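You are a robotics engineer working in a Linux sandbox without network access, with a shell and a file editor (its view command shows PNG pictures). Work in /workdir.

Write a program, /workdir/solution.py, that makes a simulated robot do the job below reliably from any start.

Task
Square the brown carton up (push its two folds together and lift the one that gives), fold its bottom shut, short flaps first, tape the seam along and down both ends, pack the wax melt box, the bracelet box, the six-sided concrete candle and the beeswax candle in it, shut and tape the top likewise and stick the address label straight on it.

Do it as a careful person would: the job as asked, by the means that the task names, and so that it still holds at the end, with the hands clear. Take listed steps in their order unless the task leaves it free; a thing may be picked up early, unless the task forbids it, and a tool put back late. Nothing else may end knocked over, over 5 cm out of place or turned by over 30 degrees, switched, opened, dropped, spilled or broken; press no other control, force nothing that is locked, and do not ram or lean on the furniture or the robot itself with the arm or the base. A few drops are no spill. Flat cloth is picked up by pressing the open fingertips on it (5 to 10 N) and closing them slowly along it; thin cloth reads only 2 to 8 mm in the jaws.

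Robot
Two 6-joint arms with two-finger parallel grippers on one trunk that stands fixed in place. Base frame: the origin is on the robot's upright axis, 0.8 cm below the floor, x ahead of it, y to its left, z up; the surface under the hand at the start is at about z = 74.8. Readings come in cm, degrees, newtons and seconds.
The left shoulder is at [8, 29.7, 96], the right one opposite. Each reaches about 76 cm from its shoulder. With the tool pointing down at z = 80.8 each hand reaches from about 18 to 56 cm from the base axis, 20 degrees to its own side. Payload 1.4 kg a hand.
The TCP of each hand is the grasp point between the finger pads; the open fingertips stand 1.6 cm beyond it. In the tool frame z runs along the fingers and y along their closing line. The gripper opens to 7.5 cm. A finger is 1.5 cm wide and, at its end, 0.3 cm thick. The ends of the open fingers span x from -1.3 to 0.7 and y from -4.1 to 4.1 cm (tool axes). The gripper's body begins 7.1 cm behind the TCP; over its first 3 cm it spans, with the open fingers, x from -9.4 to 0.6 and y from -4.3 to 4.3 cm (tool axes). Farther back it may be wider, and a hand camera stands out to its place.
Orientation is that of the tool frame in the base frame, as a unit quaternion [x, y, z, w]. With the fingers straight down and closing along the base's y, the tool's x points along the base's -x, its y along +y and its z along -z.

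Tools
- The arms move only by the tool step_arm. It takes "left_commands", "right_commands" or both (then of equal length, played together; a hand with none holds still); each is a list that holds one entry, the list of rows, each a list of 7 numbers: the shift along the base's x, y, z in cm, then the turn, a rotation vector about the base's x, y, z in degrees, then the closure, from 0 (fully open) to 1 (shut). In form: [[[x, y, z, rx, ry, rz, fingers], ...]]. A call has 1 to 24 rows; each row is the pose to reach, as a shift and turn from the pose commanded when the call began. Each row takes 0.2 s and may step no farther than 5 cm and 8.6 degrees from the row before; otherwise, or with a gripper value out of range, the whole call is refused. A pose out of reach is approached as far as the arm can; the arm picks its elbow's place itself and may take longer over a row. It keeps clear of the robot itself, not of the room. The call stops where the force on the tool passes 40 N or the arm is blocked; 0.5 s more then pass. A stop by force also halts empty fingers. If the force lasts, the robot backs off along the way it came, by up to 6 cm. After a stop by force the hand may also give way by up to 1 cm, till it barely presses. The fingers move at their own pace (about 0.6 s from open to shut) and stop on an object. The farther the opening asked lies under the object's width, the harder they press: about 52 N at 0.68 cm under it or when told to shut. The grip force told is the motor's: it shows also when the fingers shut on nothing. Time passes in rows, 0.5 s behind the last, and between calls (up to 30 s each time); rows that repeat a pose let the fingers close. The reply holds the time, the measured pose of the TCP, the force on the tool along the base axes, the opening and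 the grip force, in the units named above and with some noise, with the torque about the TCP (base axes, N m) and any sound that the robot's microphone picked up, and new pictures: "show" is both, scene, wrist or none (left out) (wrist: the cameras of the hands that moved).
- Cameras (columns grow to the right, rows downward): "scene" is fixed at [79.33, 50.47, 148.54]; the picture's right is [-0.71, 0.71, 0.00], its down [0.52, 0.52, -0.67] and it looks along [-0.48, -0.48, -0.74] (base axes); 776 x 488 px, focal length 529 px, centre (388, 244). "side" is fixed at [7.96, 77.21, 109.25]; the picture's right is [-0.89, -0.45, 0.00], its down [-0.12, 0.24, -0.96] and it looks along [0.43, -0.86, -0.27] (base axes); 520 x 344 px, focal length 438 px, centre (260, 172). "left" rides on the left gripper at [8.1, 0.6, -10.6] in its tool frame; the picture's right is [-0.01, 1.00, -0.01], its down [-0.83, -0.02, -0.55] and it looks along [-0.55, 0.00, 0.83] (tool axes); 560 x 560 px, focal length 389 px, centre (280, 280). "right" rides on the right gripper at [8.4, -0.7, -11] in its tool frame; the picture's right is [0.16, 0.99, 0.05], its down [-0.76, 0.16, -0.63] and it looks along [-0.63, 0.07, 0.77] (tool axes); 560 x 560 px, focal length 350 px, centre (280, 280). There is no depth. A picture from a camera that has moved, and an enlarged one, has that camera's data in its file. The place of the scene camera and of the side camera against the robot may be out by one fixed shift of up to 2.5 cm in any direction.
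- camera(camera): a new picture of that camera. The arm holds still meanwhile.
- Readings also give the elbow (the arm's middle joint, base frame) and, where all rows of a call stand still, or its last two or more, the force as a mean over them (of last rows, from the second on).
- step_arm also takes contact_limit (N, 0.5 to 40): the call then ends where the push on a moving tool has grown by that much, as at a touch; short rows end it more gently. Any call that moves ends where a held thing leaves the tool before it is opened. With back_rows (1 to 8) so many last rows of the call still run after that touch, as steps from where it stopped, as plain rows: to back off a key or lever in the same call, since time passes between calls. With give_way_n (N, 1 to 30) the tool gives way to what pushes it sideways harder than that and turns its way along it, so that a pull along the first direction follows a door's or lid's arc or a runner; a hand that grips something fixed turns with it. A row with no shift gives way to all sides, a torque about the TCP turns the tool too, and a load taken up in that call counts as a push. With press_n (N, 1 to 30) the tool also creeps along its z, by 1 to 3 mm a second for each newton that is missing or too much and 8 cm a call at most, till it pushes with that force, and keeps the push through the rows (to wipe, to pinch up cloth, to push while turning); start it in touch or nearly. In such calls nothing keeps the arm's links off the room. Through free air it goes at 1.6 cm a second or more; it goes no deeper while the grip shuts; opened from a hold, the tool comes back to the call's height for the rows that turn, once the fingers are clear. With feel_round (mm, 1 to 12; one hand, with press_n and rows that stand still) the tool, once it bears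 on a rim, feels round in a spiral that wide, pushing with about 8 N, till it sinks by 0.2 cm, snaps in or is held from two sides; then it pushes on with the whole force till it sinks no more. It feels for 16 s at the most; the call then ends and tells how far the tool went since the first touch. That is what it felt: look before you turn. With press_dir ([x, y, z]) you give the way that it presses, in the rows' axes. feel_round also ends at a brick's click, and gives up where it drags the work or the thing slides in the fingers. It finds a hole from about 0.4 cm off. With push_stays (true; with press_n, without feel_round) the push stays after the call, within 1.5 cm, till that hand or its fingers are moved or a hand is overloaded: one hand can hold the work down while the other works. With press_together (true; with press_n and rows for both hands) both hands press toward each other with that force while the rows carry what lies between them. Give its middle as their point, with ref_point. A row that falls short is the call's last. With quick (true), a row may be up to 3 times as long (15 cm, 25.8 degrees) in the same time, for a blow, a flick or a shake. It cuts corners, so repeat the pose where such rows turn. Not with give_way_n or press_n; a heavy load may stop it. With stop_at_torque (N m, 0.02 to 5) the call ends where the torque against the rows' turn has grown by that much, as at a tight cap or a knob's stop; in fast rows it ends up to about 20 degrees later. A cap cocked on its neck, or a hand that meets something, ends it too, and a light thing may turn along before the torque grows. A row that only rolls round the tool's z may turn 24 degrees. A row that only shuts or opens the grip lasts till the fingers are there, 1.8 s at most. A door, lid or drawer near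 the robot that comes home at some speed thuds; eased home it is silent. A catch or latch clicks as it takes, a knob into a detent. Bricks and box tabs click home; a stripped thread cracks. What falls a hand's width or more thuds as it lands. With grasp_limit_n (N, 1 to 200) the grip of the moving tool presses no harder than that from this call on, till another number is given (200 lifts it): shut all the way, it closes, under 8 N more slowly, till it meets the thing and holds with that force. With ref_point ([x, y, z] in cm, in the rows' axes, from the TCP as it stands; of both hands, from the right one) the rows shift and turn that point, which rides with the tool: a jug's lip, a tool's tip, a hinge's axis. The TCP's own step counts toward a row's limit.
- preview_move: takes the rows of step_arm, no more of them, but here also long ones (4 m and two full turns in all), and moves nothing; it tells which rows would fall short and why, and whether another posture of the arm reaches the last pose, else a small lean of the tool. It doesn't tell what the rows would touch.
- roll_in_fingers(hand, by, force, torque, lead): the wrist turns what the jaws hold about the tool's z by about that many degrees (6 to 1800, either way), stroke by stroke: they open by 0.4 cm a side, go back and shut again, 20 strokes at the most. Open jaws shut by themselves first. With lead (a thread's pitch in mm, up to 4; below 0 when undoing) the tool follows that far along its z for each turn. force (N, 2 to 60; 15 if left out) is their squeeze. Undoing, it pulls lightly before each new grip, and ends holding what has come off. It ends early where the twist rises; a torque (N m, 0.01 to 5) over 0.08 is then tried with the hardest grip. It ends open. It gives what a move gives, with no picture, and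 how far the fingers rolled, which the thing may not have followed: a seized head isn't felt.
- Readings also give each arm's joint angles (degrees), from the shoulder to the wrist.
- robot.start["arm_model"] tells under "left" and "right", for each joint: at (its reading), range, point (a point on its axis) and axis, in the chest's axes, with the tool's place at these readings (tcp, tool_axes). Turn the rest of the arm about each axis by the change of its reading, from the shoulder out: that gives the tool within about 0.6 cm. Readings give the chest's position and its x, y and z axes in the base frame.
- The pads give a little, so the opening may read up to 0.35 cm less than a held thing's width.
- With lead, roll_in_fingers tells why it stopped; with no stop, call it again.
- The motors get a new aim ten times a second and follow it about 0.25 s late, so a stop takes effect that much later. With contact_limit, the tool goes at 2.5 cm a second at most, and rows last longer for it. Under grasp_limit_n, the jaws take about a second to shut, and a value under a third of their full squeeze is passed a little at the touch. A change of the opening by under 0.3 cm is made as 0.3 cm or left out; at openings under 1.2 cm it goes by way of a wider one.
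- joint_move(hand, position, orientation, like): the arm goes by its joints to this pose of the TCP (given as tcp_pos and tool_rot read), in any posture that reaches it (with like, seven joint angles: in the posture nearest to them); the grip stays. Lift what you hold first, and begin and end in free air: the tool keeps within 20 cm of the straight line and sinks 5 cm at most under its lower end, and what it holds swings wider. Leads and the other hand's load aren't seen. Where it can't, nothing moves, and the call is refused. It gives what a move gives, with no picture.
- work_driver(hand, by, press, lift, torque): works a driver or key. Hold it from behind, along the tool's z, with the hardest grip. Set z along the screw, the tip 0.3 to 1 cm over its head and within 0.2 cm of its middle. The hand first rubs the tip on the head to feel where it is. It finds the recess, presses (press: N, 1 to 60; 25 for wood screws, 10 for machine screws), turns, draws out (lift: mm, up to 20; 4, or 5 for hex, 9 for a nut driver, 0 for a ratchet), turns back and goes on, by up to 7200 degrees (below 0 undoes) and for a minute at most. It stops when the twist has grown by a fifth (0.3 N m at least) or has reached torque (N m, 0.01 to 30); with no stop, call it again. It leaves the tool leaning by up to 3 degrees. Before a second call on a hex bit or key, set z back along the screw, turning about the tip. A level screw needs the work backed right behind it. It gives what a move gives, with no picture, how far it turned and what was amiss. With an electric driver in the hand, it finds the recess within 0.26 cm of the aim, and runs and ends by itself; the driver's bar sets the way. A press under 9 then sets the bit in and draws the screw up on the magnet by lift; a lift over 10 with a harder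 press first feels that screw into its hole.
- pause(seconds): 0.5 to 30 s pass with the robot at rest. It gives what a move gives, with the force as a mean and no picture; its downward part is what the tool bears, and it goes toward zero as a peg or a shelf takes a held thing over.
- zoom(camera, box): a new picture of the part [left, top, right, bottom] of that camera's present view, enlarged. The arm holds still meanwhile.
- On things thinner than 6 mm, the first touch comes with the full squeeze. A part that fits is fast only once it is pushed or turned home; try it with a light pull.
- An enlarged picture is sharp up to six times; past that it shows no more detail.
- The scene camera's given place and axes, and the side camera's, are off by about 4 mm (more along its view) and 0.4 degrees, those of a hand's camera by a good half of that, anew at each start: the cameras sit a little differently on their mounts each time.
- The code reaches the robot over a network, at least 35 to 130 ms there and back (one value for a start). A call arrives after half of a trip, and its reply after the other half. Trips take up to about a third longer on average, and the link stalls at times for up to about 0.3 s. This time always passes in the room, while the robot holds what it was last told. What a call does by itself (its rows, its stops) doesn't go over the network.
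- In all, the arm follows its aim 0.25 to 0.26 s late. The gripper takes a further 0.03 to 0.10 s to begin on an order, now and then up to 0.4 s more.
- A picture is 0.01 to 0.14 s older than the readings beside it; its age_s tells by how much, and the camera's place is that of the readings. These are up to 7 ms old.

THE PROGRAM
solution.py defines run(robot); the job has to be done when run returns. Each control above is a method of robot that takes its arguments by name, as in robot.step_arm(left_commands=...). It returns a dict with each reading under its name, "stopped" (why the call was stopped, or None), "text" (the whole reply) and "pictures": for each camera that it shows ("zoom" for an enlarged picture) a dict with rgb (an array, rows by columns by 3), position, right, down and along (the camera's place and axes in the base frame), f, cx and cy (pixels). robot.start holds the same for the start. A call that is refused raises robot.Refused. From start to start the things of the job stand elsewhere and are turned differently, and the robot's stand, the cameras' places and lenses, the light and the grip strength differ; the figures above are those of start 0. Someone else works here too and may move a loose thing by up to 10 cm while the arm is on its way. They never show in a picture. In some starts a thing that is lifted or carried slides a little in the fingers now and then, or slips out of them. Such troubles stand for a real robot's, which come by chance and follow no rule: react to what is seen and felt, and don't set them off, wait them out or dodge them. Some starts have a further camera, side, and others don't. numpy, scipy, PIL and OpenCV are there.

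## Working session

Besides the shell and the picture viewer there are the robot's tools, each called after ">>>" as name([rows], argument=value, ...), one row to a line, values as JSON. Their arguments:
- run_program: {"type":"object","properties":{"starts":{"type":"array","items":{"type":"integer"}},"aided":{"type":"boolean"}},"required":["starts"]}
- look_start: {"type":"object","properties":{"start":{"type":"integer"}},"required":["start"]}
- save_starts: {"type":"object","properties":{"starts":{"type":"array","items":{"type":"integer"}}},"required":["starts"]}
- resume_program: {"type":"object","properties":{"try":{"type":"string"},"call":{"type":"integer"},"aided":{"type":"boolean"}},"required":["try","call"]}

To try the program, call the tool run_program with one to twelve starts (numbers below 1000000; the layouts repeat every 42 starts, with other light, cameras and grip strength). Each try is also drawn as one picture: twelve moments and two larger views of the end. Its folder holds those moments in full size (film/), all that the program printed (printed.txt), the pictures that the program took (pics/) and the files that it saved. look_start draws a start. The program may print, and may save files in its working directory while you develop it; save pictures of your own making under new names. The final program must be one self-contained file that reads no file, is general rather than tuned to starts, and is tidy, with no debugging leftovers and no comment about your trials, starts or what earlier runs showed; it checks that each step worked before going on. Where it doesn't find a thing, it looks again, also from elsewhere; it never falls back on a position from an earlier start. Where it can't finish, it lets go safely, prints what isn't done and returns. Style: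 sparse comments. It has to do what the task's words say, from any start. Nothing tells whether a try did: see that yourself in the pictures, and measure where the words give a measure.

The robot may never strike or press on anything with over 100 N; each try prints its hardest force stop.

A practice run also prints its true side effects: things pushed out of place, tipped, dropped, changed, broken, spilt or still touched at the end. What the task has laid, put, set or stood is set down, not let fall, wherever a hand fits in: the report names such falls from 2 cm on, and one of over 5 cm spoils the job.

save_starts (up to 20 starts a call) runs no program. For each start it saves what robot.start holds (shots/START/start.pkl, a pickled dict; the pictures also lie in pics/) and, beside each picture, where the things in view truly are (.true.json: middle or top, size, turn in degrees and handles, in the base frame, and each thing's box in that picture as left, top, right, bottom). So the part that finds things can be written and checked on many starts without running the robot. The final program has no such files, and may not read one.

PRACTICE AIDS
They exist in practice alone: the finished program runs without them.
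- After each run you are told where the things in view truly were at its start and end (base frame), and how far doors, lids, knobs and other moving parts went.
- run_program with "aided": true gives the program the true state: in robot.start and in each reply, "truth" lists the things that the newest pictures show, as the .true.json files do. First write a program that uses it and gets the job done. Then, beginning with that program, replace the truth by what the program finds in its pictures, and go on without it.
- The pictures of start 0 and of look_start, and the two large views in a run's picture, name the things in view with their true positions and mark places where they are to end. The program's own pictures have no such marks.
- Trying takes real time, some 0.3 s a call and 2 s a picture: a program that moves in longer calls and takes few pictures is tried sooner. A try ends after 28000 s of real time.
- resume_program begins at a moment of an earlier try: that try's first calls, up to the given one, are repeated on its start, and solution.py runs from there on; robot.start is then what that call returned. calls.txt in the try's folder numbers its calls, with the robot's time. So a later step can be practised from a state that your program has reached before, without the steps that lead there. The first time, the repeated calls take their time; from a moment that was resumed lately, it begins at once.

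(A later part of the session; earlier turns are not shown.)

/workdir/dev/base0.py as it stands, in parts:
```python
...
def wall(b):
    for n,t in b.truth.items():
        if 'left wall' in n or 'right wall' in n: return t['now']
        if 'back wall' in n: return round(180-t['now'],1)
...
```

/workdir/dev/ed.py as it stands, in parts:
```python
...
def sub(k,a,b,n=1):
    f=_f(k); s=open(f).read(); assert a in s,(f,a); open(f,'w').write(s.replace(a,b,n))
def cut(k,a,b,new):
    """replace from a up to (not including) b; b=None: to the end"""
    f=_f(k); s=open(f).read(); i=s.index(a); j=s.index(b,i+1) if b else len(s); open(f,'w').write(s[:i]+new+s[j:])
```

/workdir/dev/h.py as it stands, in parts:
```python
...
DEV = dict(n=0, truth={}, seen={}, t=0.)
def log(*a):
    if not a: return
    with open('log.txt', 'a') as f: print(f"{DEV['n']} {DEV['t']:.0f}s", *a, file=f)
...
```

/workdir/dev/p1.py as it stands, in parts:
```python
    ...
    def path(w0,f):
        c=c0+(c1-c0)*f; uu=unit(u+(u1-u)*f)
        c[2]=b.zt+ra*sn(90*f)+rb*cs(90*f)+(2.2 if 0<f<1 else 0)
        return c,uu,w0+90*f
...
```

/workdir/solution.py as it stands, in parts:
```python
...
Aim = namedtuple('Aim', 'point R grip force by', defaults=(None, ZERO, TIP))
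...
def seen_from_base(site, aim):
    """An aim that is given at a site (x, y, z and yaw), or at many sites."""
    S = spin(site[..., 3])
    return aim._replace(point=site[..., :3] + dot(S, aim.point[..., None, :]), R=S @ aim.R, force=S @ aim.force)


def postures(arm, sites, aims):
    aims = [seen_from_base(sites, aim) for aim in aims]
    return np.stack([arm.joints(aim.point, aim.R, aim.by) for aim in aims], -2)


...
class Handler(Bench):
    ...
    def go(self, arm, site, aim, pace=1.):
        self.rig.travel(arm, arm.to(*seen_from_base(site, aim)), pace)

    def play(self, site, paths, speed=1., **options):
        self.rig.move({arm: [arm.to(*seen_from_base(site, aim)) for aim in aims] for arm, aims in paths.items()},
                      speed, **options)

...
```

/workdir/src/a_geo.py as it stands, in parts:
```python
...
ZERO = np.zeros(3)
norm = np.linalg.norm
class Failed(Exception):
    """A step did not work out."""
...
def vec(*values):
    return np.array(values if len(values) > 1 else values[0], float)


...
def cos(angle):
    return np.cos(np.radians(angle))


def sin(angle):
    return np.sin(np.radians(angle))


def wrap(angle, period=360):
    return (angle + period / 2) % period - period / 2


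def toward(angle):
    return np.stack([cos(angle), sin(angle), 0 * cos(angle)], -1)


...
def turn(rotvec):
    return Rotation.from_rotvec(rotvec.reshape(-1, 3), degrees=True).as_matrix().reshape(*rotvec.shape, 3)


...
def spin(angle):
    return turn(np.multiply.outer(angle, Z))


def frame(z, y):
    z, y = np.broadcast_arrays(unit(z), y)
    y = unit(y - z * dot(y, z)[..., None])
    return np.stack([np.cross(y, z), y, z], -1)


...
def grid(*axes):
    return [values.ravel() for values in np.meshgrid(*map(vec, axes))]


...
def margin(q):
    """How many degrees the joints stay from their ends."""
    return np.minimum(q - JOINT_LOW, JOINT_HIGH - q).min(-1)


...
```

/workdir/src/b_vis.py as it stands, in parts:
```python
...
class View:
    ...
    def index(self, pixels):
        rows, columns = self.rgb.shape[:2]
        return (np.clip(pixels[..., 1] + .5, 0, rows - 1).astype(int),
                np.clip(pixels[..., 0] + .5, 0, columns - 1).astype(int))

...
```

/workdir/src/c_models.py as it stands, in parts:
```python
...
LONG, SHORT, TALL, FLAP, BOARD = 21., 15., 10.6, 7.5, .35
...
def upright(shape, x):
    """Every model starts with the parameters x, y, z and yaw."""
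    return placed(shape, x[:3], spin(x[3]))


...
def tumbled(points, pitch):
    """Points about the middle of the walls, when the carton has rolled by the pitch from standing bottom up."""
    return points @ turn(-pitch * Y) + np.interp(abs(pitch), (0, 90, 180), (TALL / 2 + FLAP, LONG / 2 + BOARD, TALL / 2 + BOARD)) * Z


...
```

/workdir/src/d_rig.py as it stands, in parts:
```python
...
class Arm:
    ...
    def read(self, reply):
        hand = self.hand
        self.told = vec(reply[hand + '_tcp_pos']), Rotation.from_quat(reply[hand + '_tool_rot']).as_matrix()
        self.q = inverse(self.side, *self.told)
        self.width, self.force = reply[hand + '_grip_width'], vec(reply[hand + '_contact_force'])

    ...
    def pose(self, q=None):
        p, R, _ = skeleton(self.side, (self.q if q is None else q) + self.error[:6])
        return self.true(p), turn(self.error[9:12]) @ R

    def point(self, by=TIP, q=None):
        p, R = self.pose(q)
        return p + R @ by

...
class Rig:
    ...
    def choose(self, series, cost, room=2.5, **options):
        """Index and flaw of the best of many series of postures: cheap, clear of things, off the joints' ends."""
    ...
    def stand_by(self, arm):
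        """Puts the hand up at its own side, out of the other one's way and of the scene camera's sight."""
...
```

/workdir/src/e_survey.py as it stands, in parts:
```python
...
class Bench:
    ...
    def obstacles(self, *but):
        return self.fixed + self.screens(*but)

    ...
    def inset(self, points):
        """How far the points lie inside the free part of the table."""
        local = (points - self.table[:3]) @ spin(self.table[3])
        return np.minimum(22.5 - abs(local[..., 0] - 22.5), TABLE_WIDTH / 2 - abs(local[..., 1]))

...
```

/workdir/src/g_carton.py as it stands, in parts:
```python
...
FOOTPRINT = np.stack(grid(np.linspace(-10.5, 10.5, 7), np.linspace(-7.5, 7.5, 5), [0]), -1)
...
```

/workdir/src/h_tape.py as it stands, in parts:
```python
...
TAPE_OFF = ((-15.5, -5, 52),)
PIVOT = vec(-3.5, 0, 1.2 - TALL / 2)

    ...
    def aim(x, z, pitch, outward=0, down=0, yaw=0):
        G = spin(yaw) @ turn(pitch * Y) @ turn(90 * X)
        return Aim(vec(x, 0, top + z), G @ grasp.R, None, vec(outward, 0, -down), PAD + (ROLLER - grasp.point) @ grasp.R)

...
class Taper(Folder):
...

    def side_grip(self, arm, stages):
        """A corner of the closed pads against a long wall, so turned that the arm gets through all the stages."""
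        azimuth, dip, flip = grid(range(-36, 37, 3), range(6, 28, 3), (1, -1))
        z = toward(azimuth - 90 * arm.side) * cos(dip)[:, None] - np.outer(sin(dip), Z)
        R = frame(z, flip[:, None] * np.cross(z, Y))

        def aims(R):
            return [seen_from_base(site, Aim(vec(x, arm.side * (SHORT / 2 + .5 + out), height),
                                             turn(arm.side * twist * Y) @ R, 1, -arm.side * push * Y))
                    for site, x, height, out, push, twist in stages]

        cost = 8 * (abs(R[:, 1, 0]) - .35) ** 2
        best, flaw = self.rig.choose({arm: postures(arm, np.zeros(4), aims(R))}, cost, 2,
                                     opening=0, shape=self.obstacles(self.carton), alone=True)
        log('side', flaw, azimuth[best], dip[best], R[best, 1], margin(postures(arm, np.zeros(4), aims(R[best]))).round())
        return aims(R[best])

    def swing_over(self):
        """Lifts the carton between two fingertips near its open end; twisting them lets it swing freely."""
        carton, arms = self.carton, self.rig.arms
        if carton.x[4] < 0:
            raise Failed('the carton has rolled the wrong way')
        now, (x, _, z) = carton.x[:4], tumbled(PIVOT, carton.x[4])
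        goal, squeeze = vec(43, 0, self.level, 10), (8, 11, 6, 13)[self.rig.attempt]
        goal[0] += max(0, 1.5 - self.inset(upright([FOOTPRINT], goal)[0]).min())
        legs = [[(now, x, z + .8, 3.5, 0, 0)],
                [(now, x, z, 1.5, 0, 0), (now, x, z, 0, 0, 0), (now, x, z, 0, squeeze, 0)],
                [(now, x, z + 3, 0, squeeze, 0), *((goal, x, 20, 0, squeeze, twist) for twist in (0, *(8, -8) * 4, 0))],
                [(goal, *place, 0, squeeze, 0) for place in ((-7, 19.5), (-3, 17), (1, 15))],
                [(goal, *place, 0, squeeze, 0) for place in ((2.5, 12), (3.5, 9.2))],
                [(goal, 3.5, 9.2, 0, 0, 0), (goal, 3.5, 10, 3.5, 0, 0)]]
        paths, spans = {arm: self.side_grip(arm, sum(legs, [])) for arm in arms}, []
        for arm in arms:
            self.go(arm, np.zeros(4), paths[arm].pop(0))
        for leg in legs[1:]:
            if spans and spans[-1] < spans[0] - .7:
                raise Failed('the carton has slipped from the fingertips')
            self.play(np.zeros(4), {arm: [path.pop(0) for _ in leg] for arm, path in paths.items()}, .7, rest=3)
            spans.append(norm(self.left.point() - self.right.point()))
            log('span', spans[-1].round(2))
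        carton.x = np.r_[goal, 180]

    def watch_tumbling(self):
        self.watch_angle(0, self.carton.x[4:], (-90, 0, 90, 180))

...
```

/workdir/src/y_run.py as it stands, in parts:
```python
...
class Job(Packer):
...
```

```bash
cd /workdir && cat src/y_run.py; cat dev/b.sh; ls runs/076_start44 | head -20
```

```text
# ---------------------------------------------------------------- the job

ATTEMPTS = 6


class Job(Packer):
    STEPS = (('survey', 'finding the things'),
             ('make_room', 'making room for the carton'),
             ('square', 'squaring the carton'),
             ('stand', 'standing it bottom up'),
             ('fold_short_flaps', 'folding the short bottom flaps'),
             ('fold_long_flaps', 'folding the long bottom flaps'),
             ('tape', 'taping the bottom'),
             ('turn_over', 'turning the carton over'),
             ('open_top', 'opening its top'),
             ('pack', 'packing the goods'),
             ('fold_top_short_flaps', 'folding the short top flaps'),
             ('fold_long_flaps', 'folding the long top flaps'),
             ('tape', 'taping the top'),
             ('label', 'sticking the label on'),
             ('smooth_label', 'smoothing the label down'),
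             ('put_gun_back', 'putting the tape gun back'))

    def withdraw(self, arm):
        p, R = arm.pose()
        back, up, ahead, aside = grid((0, 3, 6), (3, 6, 9, 12), (-3, 0, 3), (-3, 0, 3, 6))
        shifts = np.c_[ahead, aside * arm.side, up] - np.outer(back, R[:, 2])
        q = arm.joints(p + shifts[:, None] * vec(.5, 1)[:, None], R, ZERO)
        best, _ = self.rig.choose({arm: q}, norm(shifts - 7 * Z + 3 * R[:, 2], axis=1) / 5)
        self.rig.move({arm: [arm.to(p + fraction * shifts[best], R, by=ZERO) for fraction in (0, .5, 1)]}, 1.5)

    def back_off(self):
        """Frees both hands after a mishap."""
        rig = self.rig
        for thing in self.things:
            arm = thing.held
            if arm and (thing is self.carton or arm.width < thing.span - 1):
                carried = arm.point(arm.load.mean(0)) - corners(thing.shape).mean(0)
                self.release(thing, thing.x[:4] + np.r_[carried[:2], 0, 0], 4)
                thing.upset = True
        for arm in sorted(rig.arms, key=lambda arm: -arm.point()[2]):
            if rig.gap(arm, arm.q) < 2.5:
                self.withdraw(arm)
        for thing in self.things:
            if thing.held:
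                self.put(thing, thing.x, thing.grasp)

    def recover(self, step):
        self.back_off()
        if step in ('survey', 'make_room'):
            return
        if self.carton.model is lying_carton:
            return self.watch_tube()
        if self.carton.model is tumbling_carton:
            return self.watch_tumbling()
        self.taped &= step != 'tape'
        self.watch(*self.rig.arms)
        if step == 'tape':
            self.fold_long_flaps()

    def do(self, step):
        for attempt in range(ATTEMPTS):
            self.rig.attempt = min(attempt, 3)
            try:
                if attempt:
                    self.recover(step)
                return getattr(self, step)()
            except self.rig.troubles as trouble:
                log('!!TROUBLE', trouble)
                if attempt == ATTEMPTS - 1:
                    raise

    def give_up(self):
        for action in (self.back_off, *(partial(self.rig.stand_by, arm) for arm in self.rig.arms)):
            try:
                action()
            except self.rig.troubles as trouble:
                print('The hands may not be clear:', trouble)


def run(robot):
    job = Job(robot)
    for done, (step, _) in enumerate(job.STEPS):
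        try:
            job.do(step)
        except job.rig.troubles as trouble:
            job.give_up()
            print(f'Stopped because {trouble}. Not done:', ', '.join(words for _, words in job.STEPS[done:]))
            return
    print('The carton is packed, taped and labelled.')
#!/bin/bash
# b.sh LAST : dev build; b.sh final : clean build
cd /workdir; cat src/[a-z]_*.py > solution.py
if [ "$1" = final ]; then sed -i '/^ *log(.*)$/d' solution.py; else cat dev/h.py $2 >> solution.py; echo "LAST = ${1:-99}" >> solution.py; fi
python3 -m py_compile solution.py; python3 -m pyflakes solution.py 2>/dev/null | grep -v "imported but\|redefinition"; wc -l solution.py
calls.txt
ck_1_42_80.80_21.91.pkl
ck_2_84_146.70_21.73.pkl
ck_3_119_229.40_42.25.pkl
ck_4_131_260.40_21.65.pkl
ck_5_160_324.40_38.84.pkl
ck_6_200_418.70_46.94.pkl
ck_7_256_520.10_38.90.pkl
film
film.png
log.txt
pics
printed.txt
rec.pkl
solution.py
start.pkl
```

```bash
cd /workdir && cat > dev/x_fric.py <<'EOF'

def experiment(self):
    carton, rig = self.carton, self.rig
    carton.model, carton.x, self.taped = tumbling_carton, np.r_[carton.x[:4], 0], False
    arms = rig.arms
    now, (x, _, z) = carton.x[:4], tumbled(PIVOT, carton.x[4])
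    goal, squeeze = vec(43, 0, self.level, 10), 8
    legs = [[(now, x, z + .8, 3.5, 0, 0)], [(now, x, z, 1.5, 0, 0), (now, x, z, 0, 0, 0), (now, x, z, 0, squeeze, 0)],
            *[[(now, x, z + h, 0, squeeze, 0)] for h in (1, 2, 3, 4, 4, 4, 2, 0)], [(now, x, z, 0, 0, 0), (now, x, z + .8, 3.5, 0, 0)]]
    paths = {arm: self.side_grip(arm, sum(legs, []) + [(goal, x, 20, 0, squeeze, 0), (goal, 3.5, 9.2, 0, 0, 0)]) for arm in arms}
    for arm in arms: self.go(arm, np.zeros(4), paths[arm].pop(0))
    for leg in legs[1:]:
        self.play(np.zeros(4), {arm: [path.pop(0) for _ in leg] for arm, path in paths.items()}, .7, rest=3)
    for arm in arms: rig.stand_by(arm)
    def site():
        c = DEV['truth']['brown carton']; yaw = carton.x[3] + wrap(c['yaw'] - carton.x[3], 180); T = spin(yaw); w = vec(c['centre'])
        oc = w - np.sign((w - carton.x[:3]) @ T[:, 1]) * 7.675 * T[:, 1]
        return np.r_[oc[:2], carton.x[2], yaw]
    top = tumbled(vec(0, 0, TALL / 2), 0)[2] + BOARD
    for arm in (self.right,):
        for nx in (0, .2, .4, .6, -.2, -.4, -.6):
            res = []
            for ny in (-.3, -.2, -.1, 0, .1, .2, .3):
                s = site(); carton.x[:4] = s
                n = vec(nx, ny, -np.sqrt(1 - nx * nx - ny * ny))
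                R0 = Rotation.align_vectors([Z], [n])[0].as_matrix()
                R = spin(np.arange(0, 360, 10)) @ R0
                aims = lambda R: [Aim(vec(-5 + dx, -5.5, top + .5 + h), R, 1, -f * Z) for dx, h, f in ((0, 3, 0), (0, 0.3, 0), (0, 0, 6), (2.5, 0, 6), (-1, 0, 6), (0, 3, 0))]
                best, flaw = rig.choose({arm: postures(arm, s, aims(R))}, np.zeros(36), 1, opening=0, shape=self.obstacles(carton))
                A = aims(R[best])
                try:
                    self.go(arm, s, A[0]); self.play(s, {arm: A[1:3]}); a = site(); p = arm.point()
                    self.play(s, {arm: A[3:4]}, .7); b = site(); q = arm.point(); nn = arm.pose()[1][2]
                    self.play(s, {arm: A[4:]})
                    res.append(f'({nn[0]:.2f},{nn[1]:.2f}) {((b - a)[:3] @ spin(s[3]))[0] - np.radians(b[3] - a[3]) * -5.5:.1f}/{((q - p) @ spin(s[3]))[0]:.1f}')
                except Failed as e: res.append('x')
            log('MAP', arm.hand, nx, *res)
    raise SystemExit
Job.turn_over = experiment
EOF
dev/b.sh 7 dev/x_fric.py; grep -n "^TIP\|^def hand_balls" -A3 src/*.py | head -30; sed -n 1,99p src/c_models.py
```

```text
2359 solution.py
src/a_geo.py:87:TIP = 1.6 * Z
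src/a_geo.py-88-UPPER_ARM, FOREARM, FOREARM_BEND = 26.4, np.hypot(24.5, 6), np.degrees(np.arctan2(6, 24.5))
src/a_geo.py-89-JOINT_LOW, JOINT_HIGH = vec(-110, -42, 28, -85, 5, -115), vec(100, 115, 152, 85, 175, 115)
src/a_geo.py-90-JOINT_STIFFNESS = vec(280, 200, 200, 14, 14, 11) * np.radians(100)
--
src/a_geo.py:138:def hand_balls(opening):
src/a_geo.py-139-    """Spheres (x, y, z, radius) in the tool frame that cover the fingers, body and camera."""
src/a_geo.py-140-    balls = [(x, side * (opening / 2 + r), z, r)
src/a_geo.py-141-             for side in (-1, 1)


# ---------------------------------------------------------------- the things

LONG, SHORT, TALL, FLAP, BOARD = 21., 15., 10.6, 7.5, .35
FLAT = 2.1
TABLE_DEPTH, TABLE_WIDTH = 69.5, 119.5
ROLLER, ROLLER_RADIUS = vec(14.15, -5.05, 0), 1.2


def carton_panels(corner, upper, lower):
    """The carton about its middle; flap angles go round from the +y wall, counter-clockwise."""
    skew = toward(corner) * SHORT / 2
    ring = vec(LONG / 2 * X + skew, -LONG / 2 * X + skew, -LONG / 2 * X - skew, LONG / 2 * X - skew)
    shape = []
    for k in range(4):
        start, run = ring[k], ring[(k + 1) % 4] - ring[k]
        along = unit(run)
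        inward = np.cross(Z, along)
        rim = TALL / 2 - BOARD * (k % 2)
        shape.append(block(start - rim * Z, run, 2 * rim * Z, -BOARD * inward))
        for up, angle in ((Z, upper[k]), (-Z, lower[k])):
            out, normal = up * cos(angle) + inward * sin(angle), up * sin(angle) - inward * cos(angle)
            shape.append(block(start + rim * up + .25 * along, run - .5 * along, FLAP * out, BOARD * normal))
    return shape


def upright(shape, x):
    """Every model starts with the parameters x, y, z and yaw."""
    return placed(shape, x[:3], spin(x[3]))


def attitude(x):
    return Rotation.from_euler('ZYX', x[3:6], degrees=True).as_matrix()


def rigid(parts, x):
    """Goes on with pitch, roll and scale."""
    return placed(parts, x[:3], attitude(x) * x[6])


def lying_carton(x):
    """By the wall that it lies on, heading from the left fold to the right one, and its corner angle."""
    middle = BOARD * Z + SHORT / 2 * vec(cos(x[4]), 0, sin(x[4]))
    return upright(placed(carton_panels(x[4], [0] * 4, [0] * 4), middle, turn(90 * X)), x)


def rim_height(x):
    return TALL + FLAP * cos(x[9]) + BOARD * sin(x[9])


def standing_carton(x):
    """Goes on with the corner angle, the four upper flaps and the lower ones."""
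    return upright(carton_panels(x[4], x[5:9], [x[9]] * 4), x[:4] + vec(0, 0, rim_height(x) - TALL / 2, 0))


def tumbled(points, pitch):
    """Points about the middle of the walls, when the carton has rolled by the pitch from standing bottom up."""
    return points @ turn(-pitch * Y) + np.interp(abs(pitch), (0, 90, 180), (TALL / 2 + FLAP, LONG / 2 + BOARD, TALL / 2 + BOARD)) * Z


def tumbling_carton(x):
    return upright([tumbled(solid, x[4]) for solid in carton_panels(90, [90] * 4, [0] * 4)], x)


def label_shape(x):
    return upright([cuboid(-5.7, 5.7, -3.8, 3.8, -.03, 0), cuboid(4.25, 5.7, -3.8, 3.8, 0, .01)], x)


def feeder_shape(x):
    return upright([cuboid(-2.4, 8.3, -5.87, 5.87, -7.4, -.25)], x) + label_shape(x)


def table_shape(x):
    return upright([cuboid(0, TABLE_DEPTH, -TABLE_WIDTH / 2, TABLE_WIDTH / 2, -.05, 0)], x)


def furniture_shape(x):
    """The table, and the room that the instruction card at its back may take."""
    return upright([cuboid(0, TABLE_DEPTH, -TABLE_WIDTH / 2, TABLE_WIDTH / 2, -20, 0),
                    prism(vec([45, -40, 0], [68, -40, 0], [68, -40, 29], [58, -40, 29]), 80 * Y)], x)


def box_parts(length, width, height):
    a, b = length / 2, width / 2
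    return [cuboid(-a, a, -b, b, 0, height), cuboid(-.88 * a, .88 * a, -.82 * b, .82 * b, height, height + .01)]


def hex_parts(length, width, height):
    return [column(0, 0, length / 2, 0, height, 6), column(0, 0, .415 * width, height, height + .01, 6)]


def pillar_parts(_, width, height):
    return [column(0, 0, width / 2, 0, height, 16)]


GUN_PARTS = [column(3.7, .87, 5.36, -2.45, 2.35, 24), column(3.7, .87, 3.68, 2.4, 2.45, 20),
             column(3.7, .87, 1.5, 2.7, 2.75, 10), column(*ROLLER[:2], ROLLER_RADIUS, -2.4, 2.5, 10),
             cuboid(-15.1, -2.3, -2.9, -.92, -1.58, 1.25)]
```

>>> resume_program(try="076_start44", call=256, aided=true)

```text
start 44: the program ran to its end; ended at 1020 s after 219 calls; force stops 1, the hardest at 42 N; side effects: none; picture: runs/077_start44/film.png
truly, at the start (base frame, cm): brown carton middle [47.5, 6.8, 74.3], turned -91.0 degrees; wax melt box middle [50.8, 45.7, 75.5], turned -172.0 degrees; brown carton inside top [42.8, 7.0, 82.0], turned -91.0 degrees; bracelet box middle [61.2, 30.7, 75.7], turned -45.0 degrees; six-sided concrete candle middle [49.0, 27.1, 76.3], turned 179.0 degrees; beeswax candle middle [38.6, 22.5, 78.0], turned 14.0 degrees; address label middle [51.1, -45.8, 81.6], turned -73.0 degrees; brown carton back bottom flap middle [38.0, -7.9, 75.2], turned to 0.0 degrees (shut 90.0, open 0.0); brown carton right bottom flap middle [38.3, -10.9, 74.6], turned to -0.0 degrees (shut 90.0, open 0.0); brown carton front bottom flap middle [38.4, 7.1, 74.3], turned to 0.0 degrees (shut 90.0, open 0.0); brown carton back wall middle [47.1, -8.1, 75.2], turned to 178.0 degrees (shut 90.0, open 0.0); brown carton left bottom flap middle [38.8, 10.1, 75.0], turned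 to 0.0 degrees (shut 90.0, open 0.0); brown carton right wall middle [47.0, -11.2, 74.6], turned to 2.0 degrees (shut 90.0, open 0.0); brown carton left wall middle [47.6, 9.8, 75.0], turned to 2.0 degrees (shut 90.0, open 0.0); brown carton back top flap middle [56.3, -8.4, 75.2], turned to 0.0 degrees (shut 90.0, open 0.0); brown carton right top flap middle [55.8, -11.4, 74.6], turned to -0.0 degrees (shut 90.0, open 0.0)
truly, at the end (base frame, cm): brown carton middle [77.2, 9.5, 87.0], turned 161.0 degrees; wax melt box middle [50.8, 45.7, 75.5], turned -172.0 degrees; brown carton inside top [74.7, 2.2, 91.7], turned 161.0 degrees; bracelet box middle [61.2, 30.7, 75.7], turned -45.0 degrees; six-sided concrete candle middle [40.5, 25.7, 76.3], turned 179.0 degrees; beeswax candle middle [40.1, 35.8, 78.0], turned 45.0 degrees; address label middle [51.1, -45.8, 81.6], turned -73.0 degrees; brown carton back bottom flap middle [72.8, -1.2, 92.3], turned to 90.3 degrees (shut 90.0, open 0.0); brown carton right bottom flap middle [67.9, 4.5, 91.8], turned to 91.4 degrees (shut 90.0, open 0.0); brown carton back wall middle [71.5, -4.8, 87.0], turned to 92.5 degrees (shut 90.0, open 0.0); brown carton right wall middle [64.3, 5.9, 87.0], turned to 87.5 degrees (shut 90.0, open 0.0); brown carton front bottom flap middle [76.0, 5.8, 92.3], turned to 89.9 degrees (shut 90.0, open 0.0); brown carton left bottom flap middle [80.9, 0.2, 91.9], turned to 91.1 degrees (shut 90.0, open 0.0); brown carton back top flap middle [71.4, -5.3, 77.9], turned to -8.0 degrees (shut 90.0, open 0.0); brown carton left wall middle [84.5, -1.2, 87.0], turned to 87.5 degrees (shut 90.0, open 0.0); brown carton right top flap middle [64.3, 5.9, 78.3], turned to -1.2 degrees (shut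 90.0, open 0.0)
truly, parts that move: brown carton back bottom flap turns from 90 (shut) to 0 (open) degrees: 0 at the start, -11.9 to 91.3 on the way, 90.3 at the end; brown carton right bottom flap turns from 90 (shut) to 0 (open) degrees: -0 at the start, -0 to 153.6 on the way, 91.4 at the end; brown carton front bottom flap turns from 90 (shut) to 0 (open) degrees: 0 at the start, -8.3 to 90.4 on the way, 89.9 at the end; brown carton back wall turns from 90 (shut) to 0 (open) degrees: 178 at the start, 49.1 to 178 on the way, 92.5 at the end; brown carton left bottom flap turns from 90 (shut) to 0 (open) degrees: 0 at the start, 0 to 152.8 on the way, 91.1 at the end; brown carton right wall turns from 90 (shut) to 0 (open) degrees: 2 at the start, 2 to 130.9 on the way, 87.5 at the end; brown carton left wall turns from 90 (shut) to 0 (open) degrees: 2 at the start, 2 to 130.9 on the way, 87.5 at the end; brown carton back top flap turns from 90 (shut) to 0 (open) degrees: 0 at the start, -20.4 to 16.5 on the way, -8 at the end
```

```bash
cd /workdir && d=$(ls -d runs/077*); echo $d; head -16 $d/log.txt | sed 's/  */ /g' | cut -c1-170; grep MAP $d/log.txt
```

```text
runs/077_start44
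256 520s == 7 turn_over
256 520s side 0.006879599590544352 -21.0 18.0 [ 0.46 0. -0.89] [20. 24. 27. 27. 27. 27. 27. 27. 27. 27. 27. 27. 27. 20. 13. 14.]
256 520s side 1.0588314702071284 -36.0 27.0 [ 0.69 -0. 0.72] [22. 22. 22. 22. 22. 22. 22. 22. 22. 22. 22. 22. 22. 22. 18. 25.]
257 525s experiment:2330 L[39.8 4.4 83.4] F[0 1 3] w0.00 m20 C[45.2, 2.9, 87.0] y-146 t90 w87/- B92,93,90,90 T1,0,0,- 
258 528s experiment:2330 R[ 52.7 -14.7 83.9] F[-11 2 2] w0.00 m20 C[45.2, 2.9, 87.0] y-146 t90 w-/93 B92,93,90,90 T-,0,0,6 
259 531s experiment:2332 L[41.8 1.5 83. ] F[-6 7 4] w0.00 m24 R[ 50.5 -11.7 82.3] F[-2 -4 0] w0.00 m20 C[45.9, 3.1, 87.3] y-149 t91 w-/93 B92,93,90,90 T-,0,0,5 
260 533s experiment:2332 L[42. 1.5 83.7] F[-3 6 -5] w0.00 m28 R[ 50.5 -11.7 83. ] F[ 4 -6 -4] w0.00 m20 C[46.0, 3.1, 87.2] y-150 t91 w-/93 B92,93,90,90 T-,0,0,5 
261 534s experiment:2332 L[42. 1.4 84.8] F[-2 6 -4] w0.00 m28 R[ 50.5 -11.8 84.1] F[12 -8 -4] w0.00 m20 C[46.0, 3.1, 87.4] y-150 t91 w-/93 B92,93,90,90 T-,0,0,5 
262 536s experiment:2332 L[42. 1.5 85.9] F[-1 7 -5] w0.00 m28 R[ 50.4 -11.8 85.1] F[ 7 -7 -4] w0.00 m20 C[45.9, 3.1, 87.1] y-151 t90 w-/93 B92,92,90,90 T-,0,0,5 
263 538s experiment:2332 L[42. 1.5 86.7] F[-4 7 -6] w0.00 m28 R[ 50.4 -11.8 86.1] F[ 3 -6 -2] w0.00 m20 C[45.9, 3.1, 87.1] y-151 t90 w-/93 B92,92,90,90 T-,0,0,5 
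264 539s experiment:2332 L[42. 1.5 86.7] F[-4 7 -5] w0.00 m28 R[ 50.4 -11.8 86.1] F[ 2 -6 -2] w0.00 m20 C[45.9, 3.1, 87.1] y-151 t90 w-/93 B92,92,90,90 T-,0,0,5 
265 540s experiment:2332 L[42. 1.5 86.7] F[-4 6 -6] w0.00 m28 R[ 50.4 -11.8 86.1] F[ 3 -6 -2] w0.00 m20 C[45.9, 3.1, 87.1] y-151 t90 w-/93 B92,92,90,90 T-,0,0,5 
266 542s experiment:2332 L[41.9 1.5 84.9] F[-7 9 4] w0.00 m28 R[ 50.4 -11.8 84.7] F[ 2 -6 3] w0.00 m20 C[45.9, 3.1, 87.0] y-151 t90 w-/93 B92,92,90,90 T-,0,0,5 
267 544s experiment:2332 L[41.9 1.4 83. ] F[-3 8 3] w0.00 m28 R[ 50.4 -11.8 82.7] F[ 3 -8 2] w0.00 m20 C[45.9, 3.0, 87.0] y-150 t90 w-/93 B92,92,90,90 T-,0,0,5 
268 547s experiment:2332 L[40. 4.4 83.6] F[ 4 -3 -5] w0.00 m20 R[ 52.6 -14.7 83.4] F[2 0 2] w0.00 m22 C[45.9, 3.1, 87.0] y-151 t90 w-/93 B92,92,90,90 T-,0,0,5 
269 551s stand_by:776 L[ 22. 49. 100.8] F[ 1 0 -3] w0.00 m22 C[45.9, 3.1, 87.0] y-151 t90 w87/93 B92,92,90,90 T-,0,-,5 
299 615s MAP right 0 (-0.01,-0.26) 2.4/2.3 (-0.01,-0.16) 2.3/2.3 (0.01,-0.09) 1.9/2.0 (0.05,-0.06) 2.5/2.5 (-0.01,0.16) 2.0/2.2 (-0.02,0.20) 1.6/1.7 (-0.01,0.27) 2.8/2.5
329 681s MAP right 0.2 (0.19,-0.28) 2.6/2.6 (0.21,-0.22) 2.3/2.1 (0.27,-0.24) 2.1/2.0 (0.35,-0.24) 1.8/1.8 (0.38,0.28) 1.8/1.8 (0.02,0.52) 2.4/2.5 (0.23,0.46) 2.1/2.1
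359 751s MAP right 0.4 (0.42,-0.33) 2.3/2.4 (0.33,-0.40) 1.8/1.8 (0.38,-0.42) 2.4/2.4 (0.52,-0.35) 1.8/1.9 (0.56,0.37) 2.0/1.9 (0.44,0.46) 1.9/2.1 (0.40,0.46) 1.5/1.7
389 821s MAP right 0.6 (0.55,-0.36) 2.4/2.4 (0.60,-0.42) 0.9/2.2 (0.60,-0.35) 1.9/2.1 (0.66,-0.37) 1.7/1.9 (0.54,0.47) 0.5/1.9 (0.57,0.48) 0.7/2.0 (0.61,0.42) 0.2/2.1
418 889s MAP right -0.2 (-0.34,-0.59) 2.1/2.1 x (-0.27,0.09) 0.0/-1.2 (0.02,0.11) 0.0/-1.3 (-0.03,-0.01) 0.0/-1.3 (-0.04,0.16) 0.0/-1.1 (-0.05,0.36) 0.0/-3.0
447 961s MAP right -0.4 (-0.67,-0.47) 0.0/2.7 (-0.77,-0.31) -0.1/1.5 x (-0.44,0.19) 0.1/-0.2 (-0.35,0.23) 0.0/-0.5 (-0.33,0.35) 0.0/0.0 (-0.33,0.70) -0.0/1.4
475 1020s MAP right -0.6 (-0.76,-0.35) 0.0/2.1 (-0.78,-0.34) -0.0/2.6 (-0.85,-0.14) 0.0/2.4 (-0.85,0.07) 0.0/2.6 (-0.84,0.21) 0.0/2.6 (-0.80,0.29) 0.0/2.6 (-0.69,0.46) 0.1/2.1
```

```bash
cd /workdir && cat > dev/x_fric.py <<'EOF'

def experiment(self):
    carton, rig = self.carton, self.rig
    carton.model, carton.x, self.taped = tumbling_carton, np.r_[carton.x[:4], 0], False
    arms = rig.arms
    def site():
        c = DEV['truth']['brown carton']; yaw = carton.x[3] + wrap(c['yaw'] - carton.x[3], 180); T = spin(yaw); w = vec(c['centre'])
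        oc = w - np.sign((w - carton.x[:3]) @ T[:, 1]) * 7.675 * T[:, 1]
        return np.r_[oc[:2], carton.x[2], yaw]
    goal = vec(43, 0, self.level, 5)
    def trial(nx, ny, drag=False):
        s = site(); carton.x[:4] = s; paths = {}; g = goal if drag else s
        n = vec(nx, ny, -np.sqrt(1 - nx * nx - ny * ny))
        for arm in arms:
            R0 = Rotation.align_vectors([arm.side * Y], [n])[0].as_matrix()
            R = turn(np.outer(np.arange(0, 360, 10), Y)) @ R0
            aims = lambda R: [seen_from_base(at, Aim(vec(0, arm.side * (SHORT / 2 + .5 + out), 14.5 + h), R, 1, -arm.side * f * Y))
                              for at, out, h, f in ((s, 3, 0, 0), (s, 0, 0, 0), (s, 0, 0, 6), (s, 0, 3, 6), (g, 0, 3, 6), (g, 0, -.5, 6), (g, 0, -.5, 0), (g, 3, 0, 0))]
            best, flaw = rig.choose({arm: postures(arm, np.zeros(4), aims(R))}, np.zeros(36), 1, opening=0, shape=self.obstacles(carton), alone=True)
            paths[arm] = aims(R[best])
        try:
            for arm in arms: self.go(arm, np.zeros(4), paths[arm][0])
            self.play(np.zeros(4), {a: p[1:3] for a, p in paths.items()}, rest=3)
            self.play(np.zeros(4), {a: p[3:4] for a, p in paths.items()}, .7, rest=3)
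            T = DEV['truth']; nn = [(a.side * spin(s[3])[:, 1]) @ a.pose()[1] for a in arms]
            out = ' '.join(f'({v[0]:.2f},{v[1]:.2f})' for v in nn) + f" z {T['brown carton']['centre'][2] - 87:.1f} {T['brown carton back wall']['centre'][2] - 87:.1f} t{T['brown carton']['tilt']}"
            self.play(np.zeros(4), {a: p[4:] for a, p in paths.items()})
            return out
        except Failed as e: return 'x'
    log('MAP', trial(0, 0, True))
    for nx in (0, .2, .4, .55, -.2, -.4, -.55):
        for ny in (-.45, -.22, 0, .22, .45):
            log('MAP', nx, ny, trial(nx, ny, True))
    raise SystemExit
Job.turn_over = experiment
EOF
dev/b.sh 7 dev/x_fric.py
```

```text
2355 solution.py
```

>>> resume_program(try="076_start44", call=256, aided=true)

```text
start 44: the program ran to its end; ended at 977 s after 196 calls; force stops 0; side effects: none; picture: runs/078_start44/film.png
truly, at the start (base frame, cm): brown carton middle [47.5, 6.8, 74.3], turned -91.0 degrees; wax melt box middle [50.8, 45.7, 75.5], turned -172.0 degrees; brown carton inside top [42.8, 7.0, 82.0], turned -91.0 degrees; bracelet box middle [61.2, 30.7, 75.7], turned -45.0 degrees; six-sided concrete candle middle [49.0, 27.1, 76.3], turned 179.0 degrees; beeswax candle middle [38.6, 22.5, 78.0], turned 14.0 degrees; address label middle [51.1, -45.8, 81.6], turned -73.0 degrees; brown carton back bottom flap middle [38.0, -7.9, 75.2], turned to 0.0 degrees (shut 90.0, open 0.0); brown carton right bottom flap middle [38.3, -10.9, 74.6], turned to -0.0 degrees (shut 90.0, open 0.0); brown carton front bottom flap middle [38.4, 7.1, 74.3], turned to 0.0 degrees (shut 90.0, open 0.0); brown carton back wall middle [47.1, -8.1, 75.2], turned to 178.0 degrees (shut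 90.0, open 0.0); brown carton left bottom flap middle [38.8, 10.1, 75.0], turned to 0.0 degrees (shut 90.0, open 0.0); brown carton right wall middle [47.0, -11.2, 74.6], turned to 2.0 degrees (shut 90.0, open 0.0); brown carton left wall middle [47.6, 9.8, 75.0], turned to 2.0 degrees (shut 90.0, open 0.0); brown carton back top flap middle [56.3, -8.4, 75.2], turned to 0.0 degrees (shut 90.0, open 0.0); brown carton right top flap middle [55.8, -11.4, 74.6], turned to -0.0 degrees (shut 90.0, open 0.0)
truly, at the end (base frame, cm): brown carton middle [41.5, 7.3, 87.0], turned -174.0 degrees; wax melt box middle [50.8, 45.7, 75.5], turned -172.0 degrees; brown carton inside top [42.4, -0.3, 91.7], turned -174.0 degrees; bracelet box middle [61.2, 30.7, 75.7], turned -45.0 degrees; six-sided concrete candle middle [40.5, 25.7, 76.3], turned 179.0 degrees; beeswax candle middle [40.1, 35.8, 78.0], turned 45.0 degrees; address label middle [51.1, -45.8, 81.6], turned -73.0 degrees; brown carton back wall middle [42.6, -8.0, 87.0], turned to 92.6 degrees (shut 90.0, open 0.0); brown carton back bottom flap middle [42.2, -4.2, 92.3], turned to 90.0 degrees (shut 90.0, open 0.0); brown carton front bottom flap middle [42.0, 3.5, 92.3], turned to 90.0 degrees (shut 90.0, open 0.0); brown carton back top flap middle [42.6, -7.6, 77.9], turned to 5.2 degrees (shut 90.0, open 0.0); brown carton front top flap middle [41.5, 7.3, 77.9], turned to 0.9 degrees (shut 90.0, open 0.0); brown carton left bottom flap middle [48.9, 0.6, 91.8], turned to 91.6 degrees (shut 90.0, open 0.0); brown carton right bottom flap middle [35.3, -1.3, 91.8], turned to 91.6 degrees (shut 90.0, open 0.0); brown carton left wall middle [52.7, 0.9, 87.0], turned to 87.4 degrees (shut 90.0, open 0.0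); brown carton right wall middle [31.5, -1.5, 87.0], turned to 87.4 degrees (shut 90.0, open 0.0)
truly, parts that move: brown carton back bottom flap turns from 90 (shut) to 0 (open) degrees: 0 at the start, 0 to 90.3 on the way, 90 at the end; brown carton right bottom flap turns from 90 (shut) to 0 (open) degrees: -0 at the start, -0 to 92.6 on the way, 91.6 at the end; brown carton front bottom flap turns from 90 (shut) to 0 (open) degrees: 0 at the start, 0 to 90.4 on the way, 90 at the end; brown carton back wall turns from 90 (shut) to 0 (open) degrees: 178 at the start, 92.6 to 178 on the way, 92.6 at the end; brown carton left bottom flap turns from 90 (shut) to 0 (open) degrees: 0 at the start, 0 to 92.3 on the way, 91.6 at the end; brown carton right wall turns from 90 (shut) to 0 (open) degrees: 2 at the start, 2 to 87.4 on the way, 87.4 at the end; brown carton left wall turns from 90 (shut) to 0 (open) degrees: 2 at the start, 2 to 87.4 on the way, 87.4 at the end; brown carton back top flap turns from 90 (shut) to 0 (open) degrees: 0 at the start, 0 to 6.6 on the way, 5.2 at the end
```

```bash
cd /workdir && d=$(ls -d runs/078*); echo $d; grep MAP $d/log.txt | cut -d' ' -f4-
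```

```text
runs/078_start44
(-0.02,-0.00) (-0.06,0.57) z 0.1 0.0 t91
0 -0.45 (0.17,-0.31) (0.00,-0.44) z 1.4 2.5 t86
0 -0.22 (-0.03,-0.18) (0.01,-0.22) z 2.5 2.7 t89
0 0 (-0.00,-0.00) (-0.03,0.03) z 0.0 0.0 t90
0 0.22 x
0 0.45 (0.01,0.44) (-0.30,0.13) z 0.7 2.7 t82
0.2 -0.45 (0.28,-0.40) (0.20,-0.44) z 0.0 0.0 t90
0.2 -0.22 (0.19,-0.22) (0.19,-0.21) z 3.0 2.9 t90
0.2 0 (0.18,-0.01) (0.20,0.01) z 3.0 2.9 t91
0.2 0.22 x
0.2 0.45 (0.19,0.43) (0.34,0.28) z 0.0 0.0 t90
0.4 -0.45 (0.40,-0.45) (0.40,-0.44) z 0.0 0.0 t90
0.4 -0.22 (0.39,-0.22) (0.40,-0.21) z 0.0 0.0 t90
0.4 0 (0.40,-0.01) (0.39,0.00) z 1.6 2.4 t87
0.4 0.22 (0.40,0.21) (0.39,0.22) z 0.0 0.0 t90
0.4 0.45 (0.40,0.45) (0.48,0.40) z 0.1 0.0 t90
0.55 -0.45 (0.55,-0.45) (0.55,-0.45) z 0.1 0.2 t90
0.55 -0.22 (0.54,-0.23) (0.55,-0.21) z 0.0 0.0 t90
0.55 0 (0.55,-0.00) (0.55,0.00) z 0.0 0.0 t90
0.55 0.22 (0.55,0.22) (0.54,0.22) z 0.0 0.0 t90
0.55 0.45 (0.55,0.45) (0.55,0.45) z 3.2 2.4 t93
-0.2 -0.45 (-0.36,-0.08) (-0.19,-0.43) z 2.9 2.7 t91
-0.2 -0.22 (-0.29,-0.10) (-0.20,-0.22) z 2.9 3.1 t89
-0.2 0 (-0.19,0.00) (-0.21,-0.01) z 2.8 2.9 t90
-0.2 0.22 (-0.19,0.21) (-0.22,0.08) z 2.7 2.7 t90
-0.2 0.45 (-0.18,0.44) (-0.33,0.11) z 0.4 2.8 t81
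-0.4 -0.45 (-0.51,-0.14) (-0.39,-0.45) z 0.0 0.0 t90
-0.4 -0.22 (-0.43,-0.18) (-0.39,-0.22) z 3.0 2.8 t91
-0.4 0 (-0.40,0.00) (-0.41,-0.01) z 2.8 1.3 t96
-0.4 0.22 (-0.40,0.22) (-0.42,0.17) z 1.7 2.9 t86
-0.4 0.45 (-0.40,0.46) (-0.53,0.19) z 1.3 3.3 t82
-0.55 -0.45 (-0.65,-0.25) (-0.55,-0.46) z 3.4 2.4 t94
-0.55 -0.22 (-0.52,-0.18) (-0.55,-0.22) z 2.4 2.8 t89
-0.55 0 (-0.54,0.00) (-0.56,-0.00) z 0.0 0.0 t90
-0.55 0.22 (-0.56,0.22) (-0.54,0.21) z 1.3 2.9 t84
-0.55 0.45 (-0.55,0.45) (-0.64,0.24) z 2.7 2.6 t90
```

```bash
cd /workdir && python3 - <<'EOF'
import re
L=open('runs/078_start44/log.txt').read().splitlines()
for i,l in enumerate(L):
    if 'MAP' in l and not l.endswith('x'):
        out=[]
        for m in (L[i-3],L[i-2]):
            v=re.findall(r'[LRF]\[([^\]]*)\]',m)
            if len(v)<4: out.append('?'); continue
            import numpy as np
            a,fa,b,fb=[np.array(x.split(),float) for x in v[:4]]
            out.append(f"span {np.linalg.norm(a-b):.1f} Fy {fa[1]:.0f},{fb[1]:.0f} Fz {fa[2]:.0f},{fb[2]:.0f}")
        print(' '.join(l.split()[3:5]).ljust(12),' | '.join(out), l[l.index(' z '):])
EOF
```

```text
(-0.02,-0.00) (-0.06,0.57) span 15.7 Fy 0,0 Fz -1,-1 | span 16.3 Fy -1,0 Fz -5,-3  z 0.1 0.0 t91
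0 -0.45      span 15.5 Fy 3,-4 Fz -3,3 | span 15.5 Fy 3,-2 Fz -5,-5  z 1.4 2.5 t86
0 -0.22      span 15.5 Fy 0,-3 Fz 2,-4 | span 15.4 Fy 0,-1 Fz -5,-4  z 2.5 2.7 t89
0 0          span 15.5 Fy 2,1 Fz 4,2 | span 15.7 Fy 0,-1 Fz -5,-3  z 0.0 0.0 t90
0 0.45       span 15.6 Fy 3,-2 Fz 2,-1 | span 15.7 Fy 3,-3 Fz -4,-4  z 0.7 2.7 t82
0.2 -0.45    span 15.5 Fy 5,-5 Fz 0,-2 | span 15.5 Fy 3,-4 Fz -4,-3  z 0.0 0.0 t90
0.2 -0.22    span 15.5 Fy 4,-5 Fz -2,-3 | span 15.6 Fy 3,-5 Fz -4,-5  z 3.0 2.9 t90
0.2 0        span 15.5 Fy 4,-2 Fz 3,-1 | span 15.5 Fy 2,-2 Fz -5,-3  z 3.0 2.9 t91
0.2 0.45     span 15.7 Fy 3,-4 Fz 1,-1 | span 15.5 Fy 3,-2 Fz -4,-4  z 0.0 0.0 t90
0.4 -0.45    span 15.7 Fy 6,-7 Fz -2,1 | span 15.6 Fy 5,-6 Fz -5,-5  z 0.0 0.0 t90
0.4 -0.22    span 15.7 Fy 6,-7 Fz 1,-4 | span 15.7 Fy 6,-4 Fz -3,-3  z 0.0 0.0 t90
0.4 0        span 15.7 Fy 6,-6 Fz -1,-2 | span 15.6 Fy 6,-4 Fz -4,-6  z 1.6 2.4 t87
0.4 0.22     span 15.7 Fy 5,-6 Fz 0,-1 | span 15.7 Fy 4,-3 Fz -5,-4  z 0.0 0.0 t90
0.4 0.45     span 15.8 Fy 7,-6 Fz 0,0 | span 15.8 Fy 5,-4 Fz -5,-4  z 0.1 0.0 t90
0.55 -0.45   span 15.8 Fy 9,-6 Fz -1,-1 | span 15.8 Fy 5,-6 Fz -4,-4  z 0.1 0.2 t90
0.55 -0.22   span 15.9 Fy 7,-6 Fz -1,-1 | span 15.8 Fy 7,-6 Fz -5,-4  z 0.0 0.0 t90
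0.55 0       span 15.8 Fy 8,-8 Fz 0,-1 | span 15.8 Fy 5,-6 Fz -3,-3  z 0.0 0.0 t90
0.55 0.22    span 15.8 Fy 8,-7 Fz 1,2 | span 15.8 Fy 5,-4 Fz -4,-3  z 0.0 0.0 t90
0.55 0.45    span 15.9 Fy 8,-8 Fz 0,0 | span 15.9 Fy 5,-4 Fz -4,-4  z 3.2 2.4 t93
-0.2 -0.45   span 15.6 Fy 4,-5 Fz -5,1 | span 15.6 Fy 3,-5 Fz -5,-6  z 2.9 2.7 t91
-0.2 -0.22   span 15.7 Fy 1,-5 Fz -5,-3 | span 15.6 Fy 2,-2 Fz -6,-4  z 2.9 3.1 t89
-0.2 0       span 15.7 Fy 3,-5 Fz 4,-4 | span 15.6 Fy 4,-6 Fz -6,-4  z 2.8 2.9 t90
-0.2 0.22    span 15.7 Fy 3,-2 Fz 5,4 | span 15.6 Fy 3,-1 Fz -5,-5  z 2.7 2.7 t90
-0.2 0.45    span 15.6 Fy 5,-1 Fz 2,-2 | span 15.6 Fy 4,-3 Fz -6,-5  z 0.4 2.8 t81
-0.4 -0.45   span 15.8 Fy 8,-6 Fz -5,-1 | span 15.9 Fy 3,-4 Fz -5,-5  z 0.0 0.0 t90
-0.4 -0.22   span 15.8 Fy 7,-8 Fz 5,3 | span 15.8 Fy 6,-5 Fz -7,-6  z 3.0 2.8 t91
-0.4 0       span 15.8 Fy 6,-6 Fz 3,-3 | span 15.9 Fy 3,-3 Fz -6,-5  z 2.8 1.3 t96
-0.4 0.22    span 15.8 Fy 8,-9 Fz -4,3 | span 15.9 Fy 7,-4 Fz -4,-4  z 1.7 2.9 t86
-0.4 0.45    span 15.9 Fy 5,-6 Fz -2,-2 | span 15.8 Fy 6,-4 Fz -5,-5  z 1.3 3.3 t82
-0.55 -0.45  span 16.0 Fy 6,-9 Fz -6,3 | span 15.9 Fy 6,-7 Fz -6,-5  z 3.4 2.4 t94
-0.55 -0.22  span 15.8 Fy 8,-7 Fz 3,-5 | span 15.9 Fy 7,-5 Fz -6,-5  z 2.4 2.8 t89
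-0.55 0      span 15.9 Fy 7,-6 Fz 4,-2 | span 15.9 Fy 6,-6 Fz -5,-3  z 0.0 0.0 t90
-0.55 0.22   span 15.9 Fy 6,-7 Fz -1,-1 | span 15.9 Fy 6,-6 Fz -5,-6  z 1.3 2.9 t84
-0.55 0.45   span 15.8 Fy 7,-6 Fz -1,-2 | span 15.9 Fy 7,-6 Fz -4,-5  z 2.7 2.6 t90
```

```bash
cd /workdir
cat dev/ed.py; cat > /tmp/e.py <<'EOF'
exec(open('/workdir/dev/ed.py').read())
sub('h', "PIVOT = vec(-3.5, 0, 1.2 - TALL / 2)", "PIVOT = vec(-3.5, 0, 1.6 - TALL / 2)")
cut('h', "    def side_grip(", "    def watch_tumbling", '''    def side_grip(self, arm, stages):
        """The closed fingers against a long wall. Only their very ends have grip, so they lean but little."""
        azimuth, dip, roll = grid(range(-44, 45, 4), range(0, 25, 4), range(0, 360, 20))
        z = toward(azimuth - 90 * arm.side) * cos(dip)[:, None] - np.outer(sin(dip), Z)
        R = frame(z, np.cross(z, Z)) @ spin(roll)

        def aims(R):
            return [seen_from_base(site, Aim(vec(x, arm.side * (SHORT / 2 + BOARD + out), height),
                                             turn(arm.side * twist * Y) @ R, 1, -arm.side * push * Y))
                    for site, x, height, twist, out, push in stages]

        lean = norm(arm.side * R[:, 1, :2] + (.05, 0), axis=1)
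        best, flaw = self.rig.choose({arm: postures(arm, np.zeros(4), aims(R))}, 15 * np.maximum(lean, .12) ** 2, 2,
                                     opening=0, shape=self.obstacles(self.carton), alone=True)
        log('side', flaw, azimuth[best], dip[best], arm.side * R[best, 1], margin(postures(arm, np.zeros(4), aims(R[best]))).min().round())
        return aims(R[best])

    def carry_by_walls(self, place, legs):
        """Between both hands' fingertips, through legs of stages: site, place along it, height and twist."""
        carton, arms, squeeze = self.carton, self.rig.arms, (8, 11, 6, 13)[self.rig.attempt]
        first, last = (carton.x[:4].copy(), place[0], place[2], 0), legs[-1][-1]
        legs = [[(*first, 1.5, 0), (*first, 0, 0), (*first, 0, squeeze)],
                *([(*stage, 0, squeeze) for stage in leg] for leg in legs), [(*last, 0, 0), (*last, 3.5, 0)]]
        paths, slacks = {arm: self.side_grip(arm, sum(legs, [(*first, 3.5, 0)])) for arm in arms}, []
        for arm in arms:
            self.go(arm, np.zeros(4), paths[arm].pop(0))

        def snug(aim):
            return aim._replace(point=aim.point + aim.force / squeeze * sum(slacks[:1]) / 2)

        for leg in legs:
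            if slacks and slacks[-1] > slacks[0] + .8:
                raise Failed('the carton has slipped from the fingertips')
            self.play(np.zeros(4), {arm: [snug(path.pop(0)) for _ in leg] for arm, path in paths.items()}, .7, rest=3)
            slacks.append(SHORT + 2 * BOARD - norm(self.left.point() - self.right.point()))
            log('slack', slacks[-1].round(2))
        carton.x[:4] = last[0]

    def swing_over(self):
        """Lifts the carton near its open end; twisting the hands against each other lets it swing round."""
        carton, goal = self.carton, vec(43, 0, self.level, 4)
        if carton.x[4] < 0:
            raise Failed('the carton has rolled the wrong way')
        goal[0] += max(0, 1.5 - self.inset(upright([FOOTPRINT], goal)[0]).min())
        if norm((carton.x[:4] - goal) / vec(5, 4, 9, 7)) > 1:
            middle = tumbled(ZERO, carton.x[4])
            self.carry_by_walls(middle, [[(site, 0, middle[2], 0) for site in np.linspace(carton.x[:4], goal, 4)[1:]]])
        self.carry_by_walls(tumbled(PIVOT, carton.x[4]), [
            [(goal, PIVOT[0], 20, twist) for twist in (0, *(10, -10) * 4, 0)],
            [(goal, *place, 0) for place in ((-7, 19.5), (-3, 17), (1, 15))],
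            [(goal, *place, 0) for place in ((2.5, 12), (3.5, 8.9))]])
        carton.x[4] = 180

''')
EOF
python3 /tmp/e.py && dev/b.sh 8
```

```text
import glob
def _f(k): return glob.glob(f'/workdir/src/{k}_*.py')[0] if len(k)==1 else k
def sub(k,a,b,n=1):
    f=_f(k); s=open(f).read(); assert a in s,(f,a); open(f,'w').write(s.replace(a,b,n))
def cut(k,a,b,new):
    """replace from a up to (not including) b; b=None: to the end"""
    f=_f(k); s=open(f).read(); i=s.index(a); j=s.index(b,i+1) if b else len(s); open(f,'w').write(s[:i]+new+s[j:])
2331 solution.py
```

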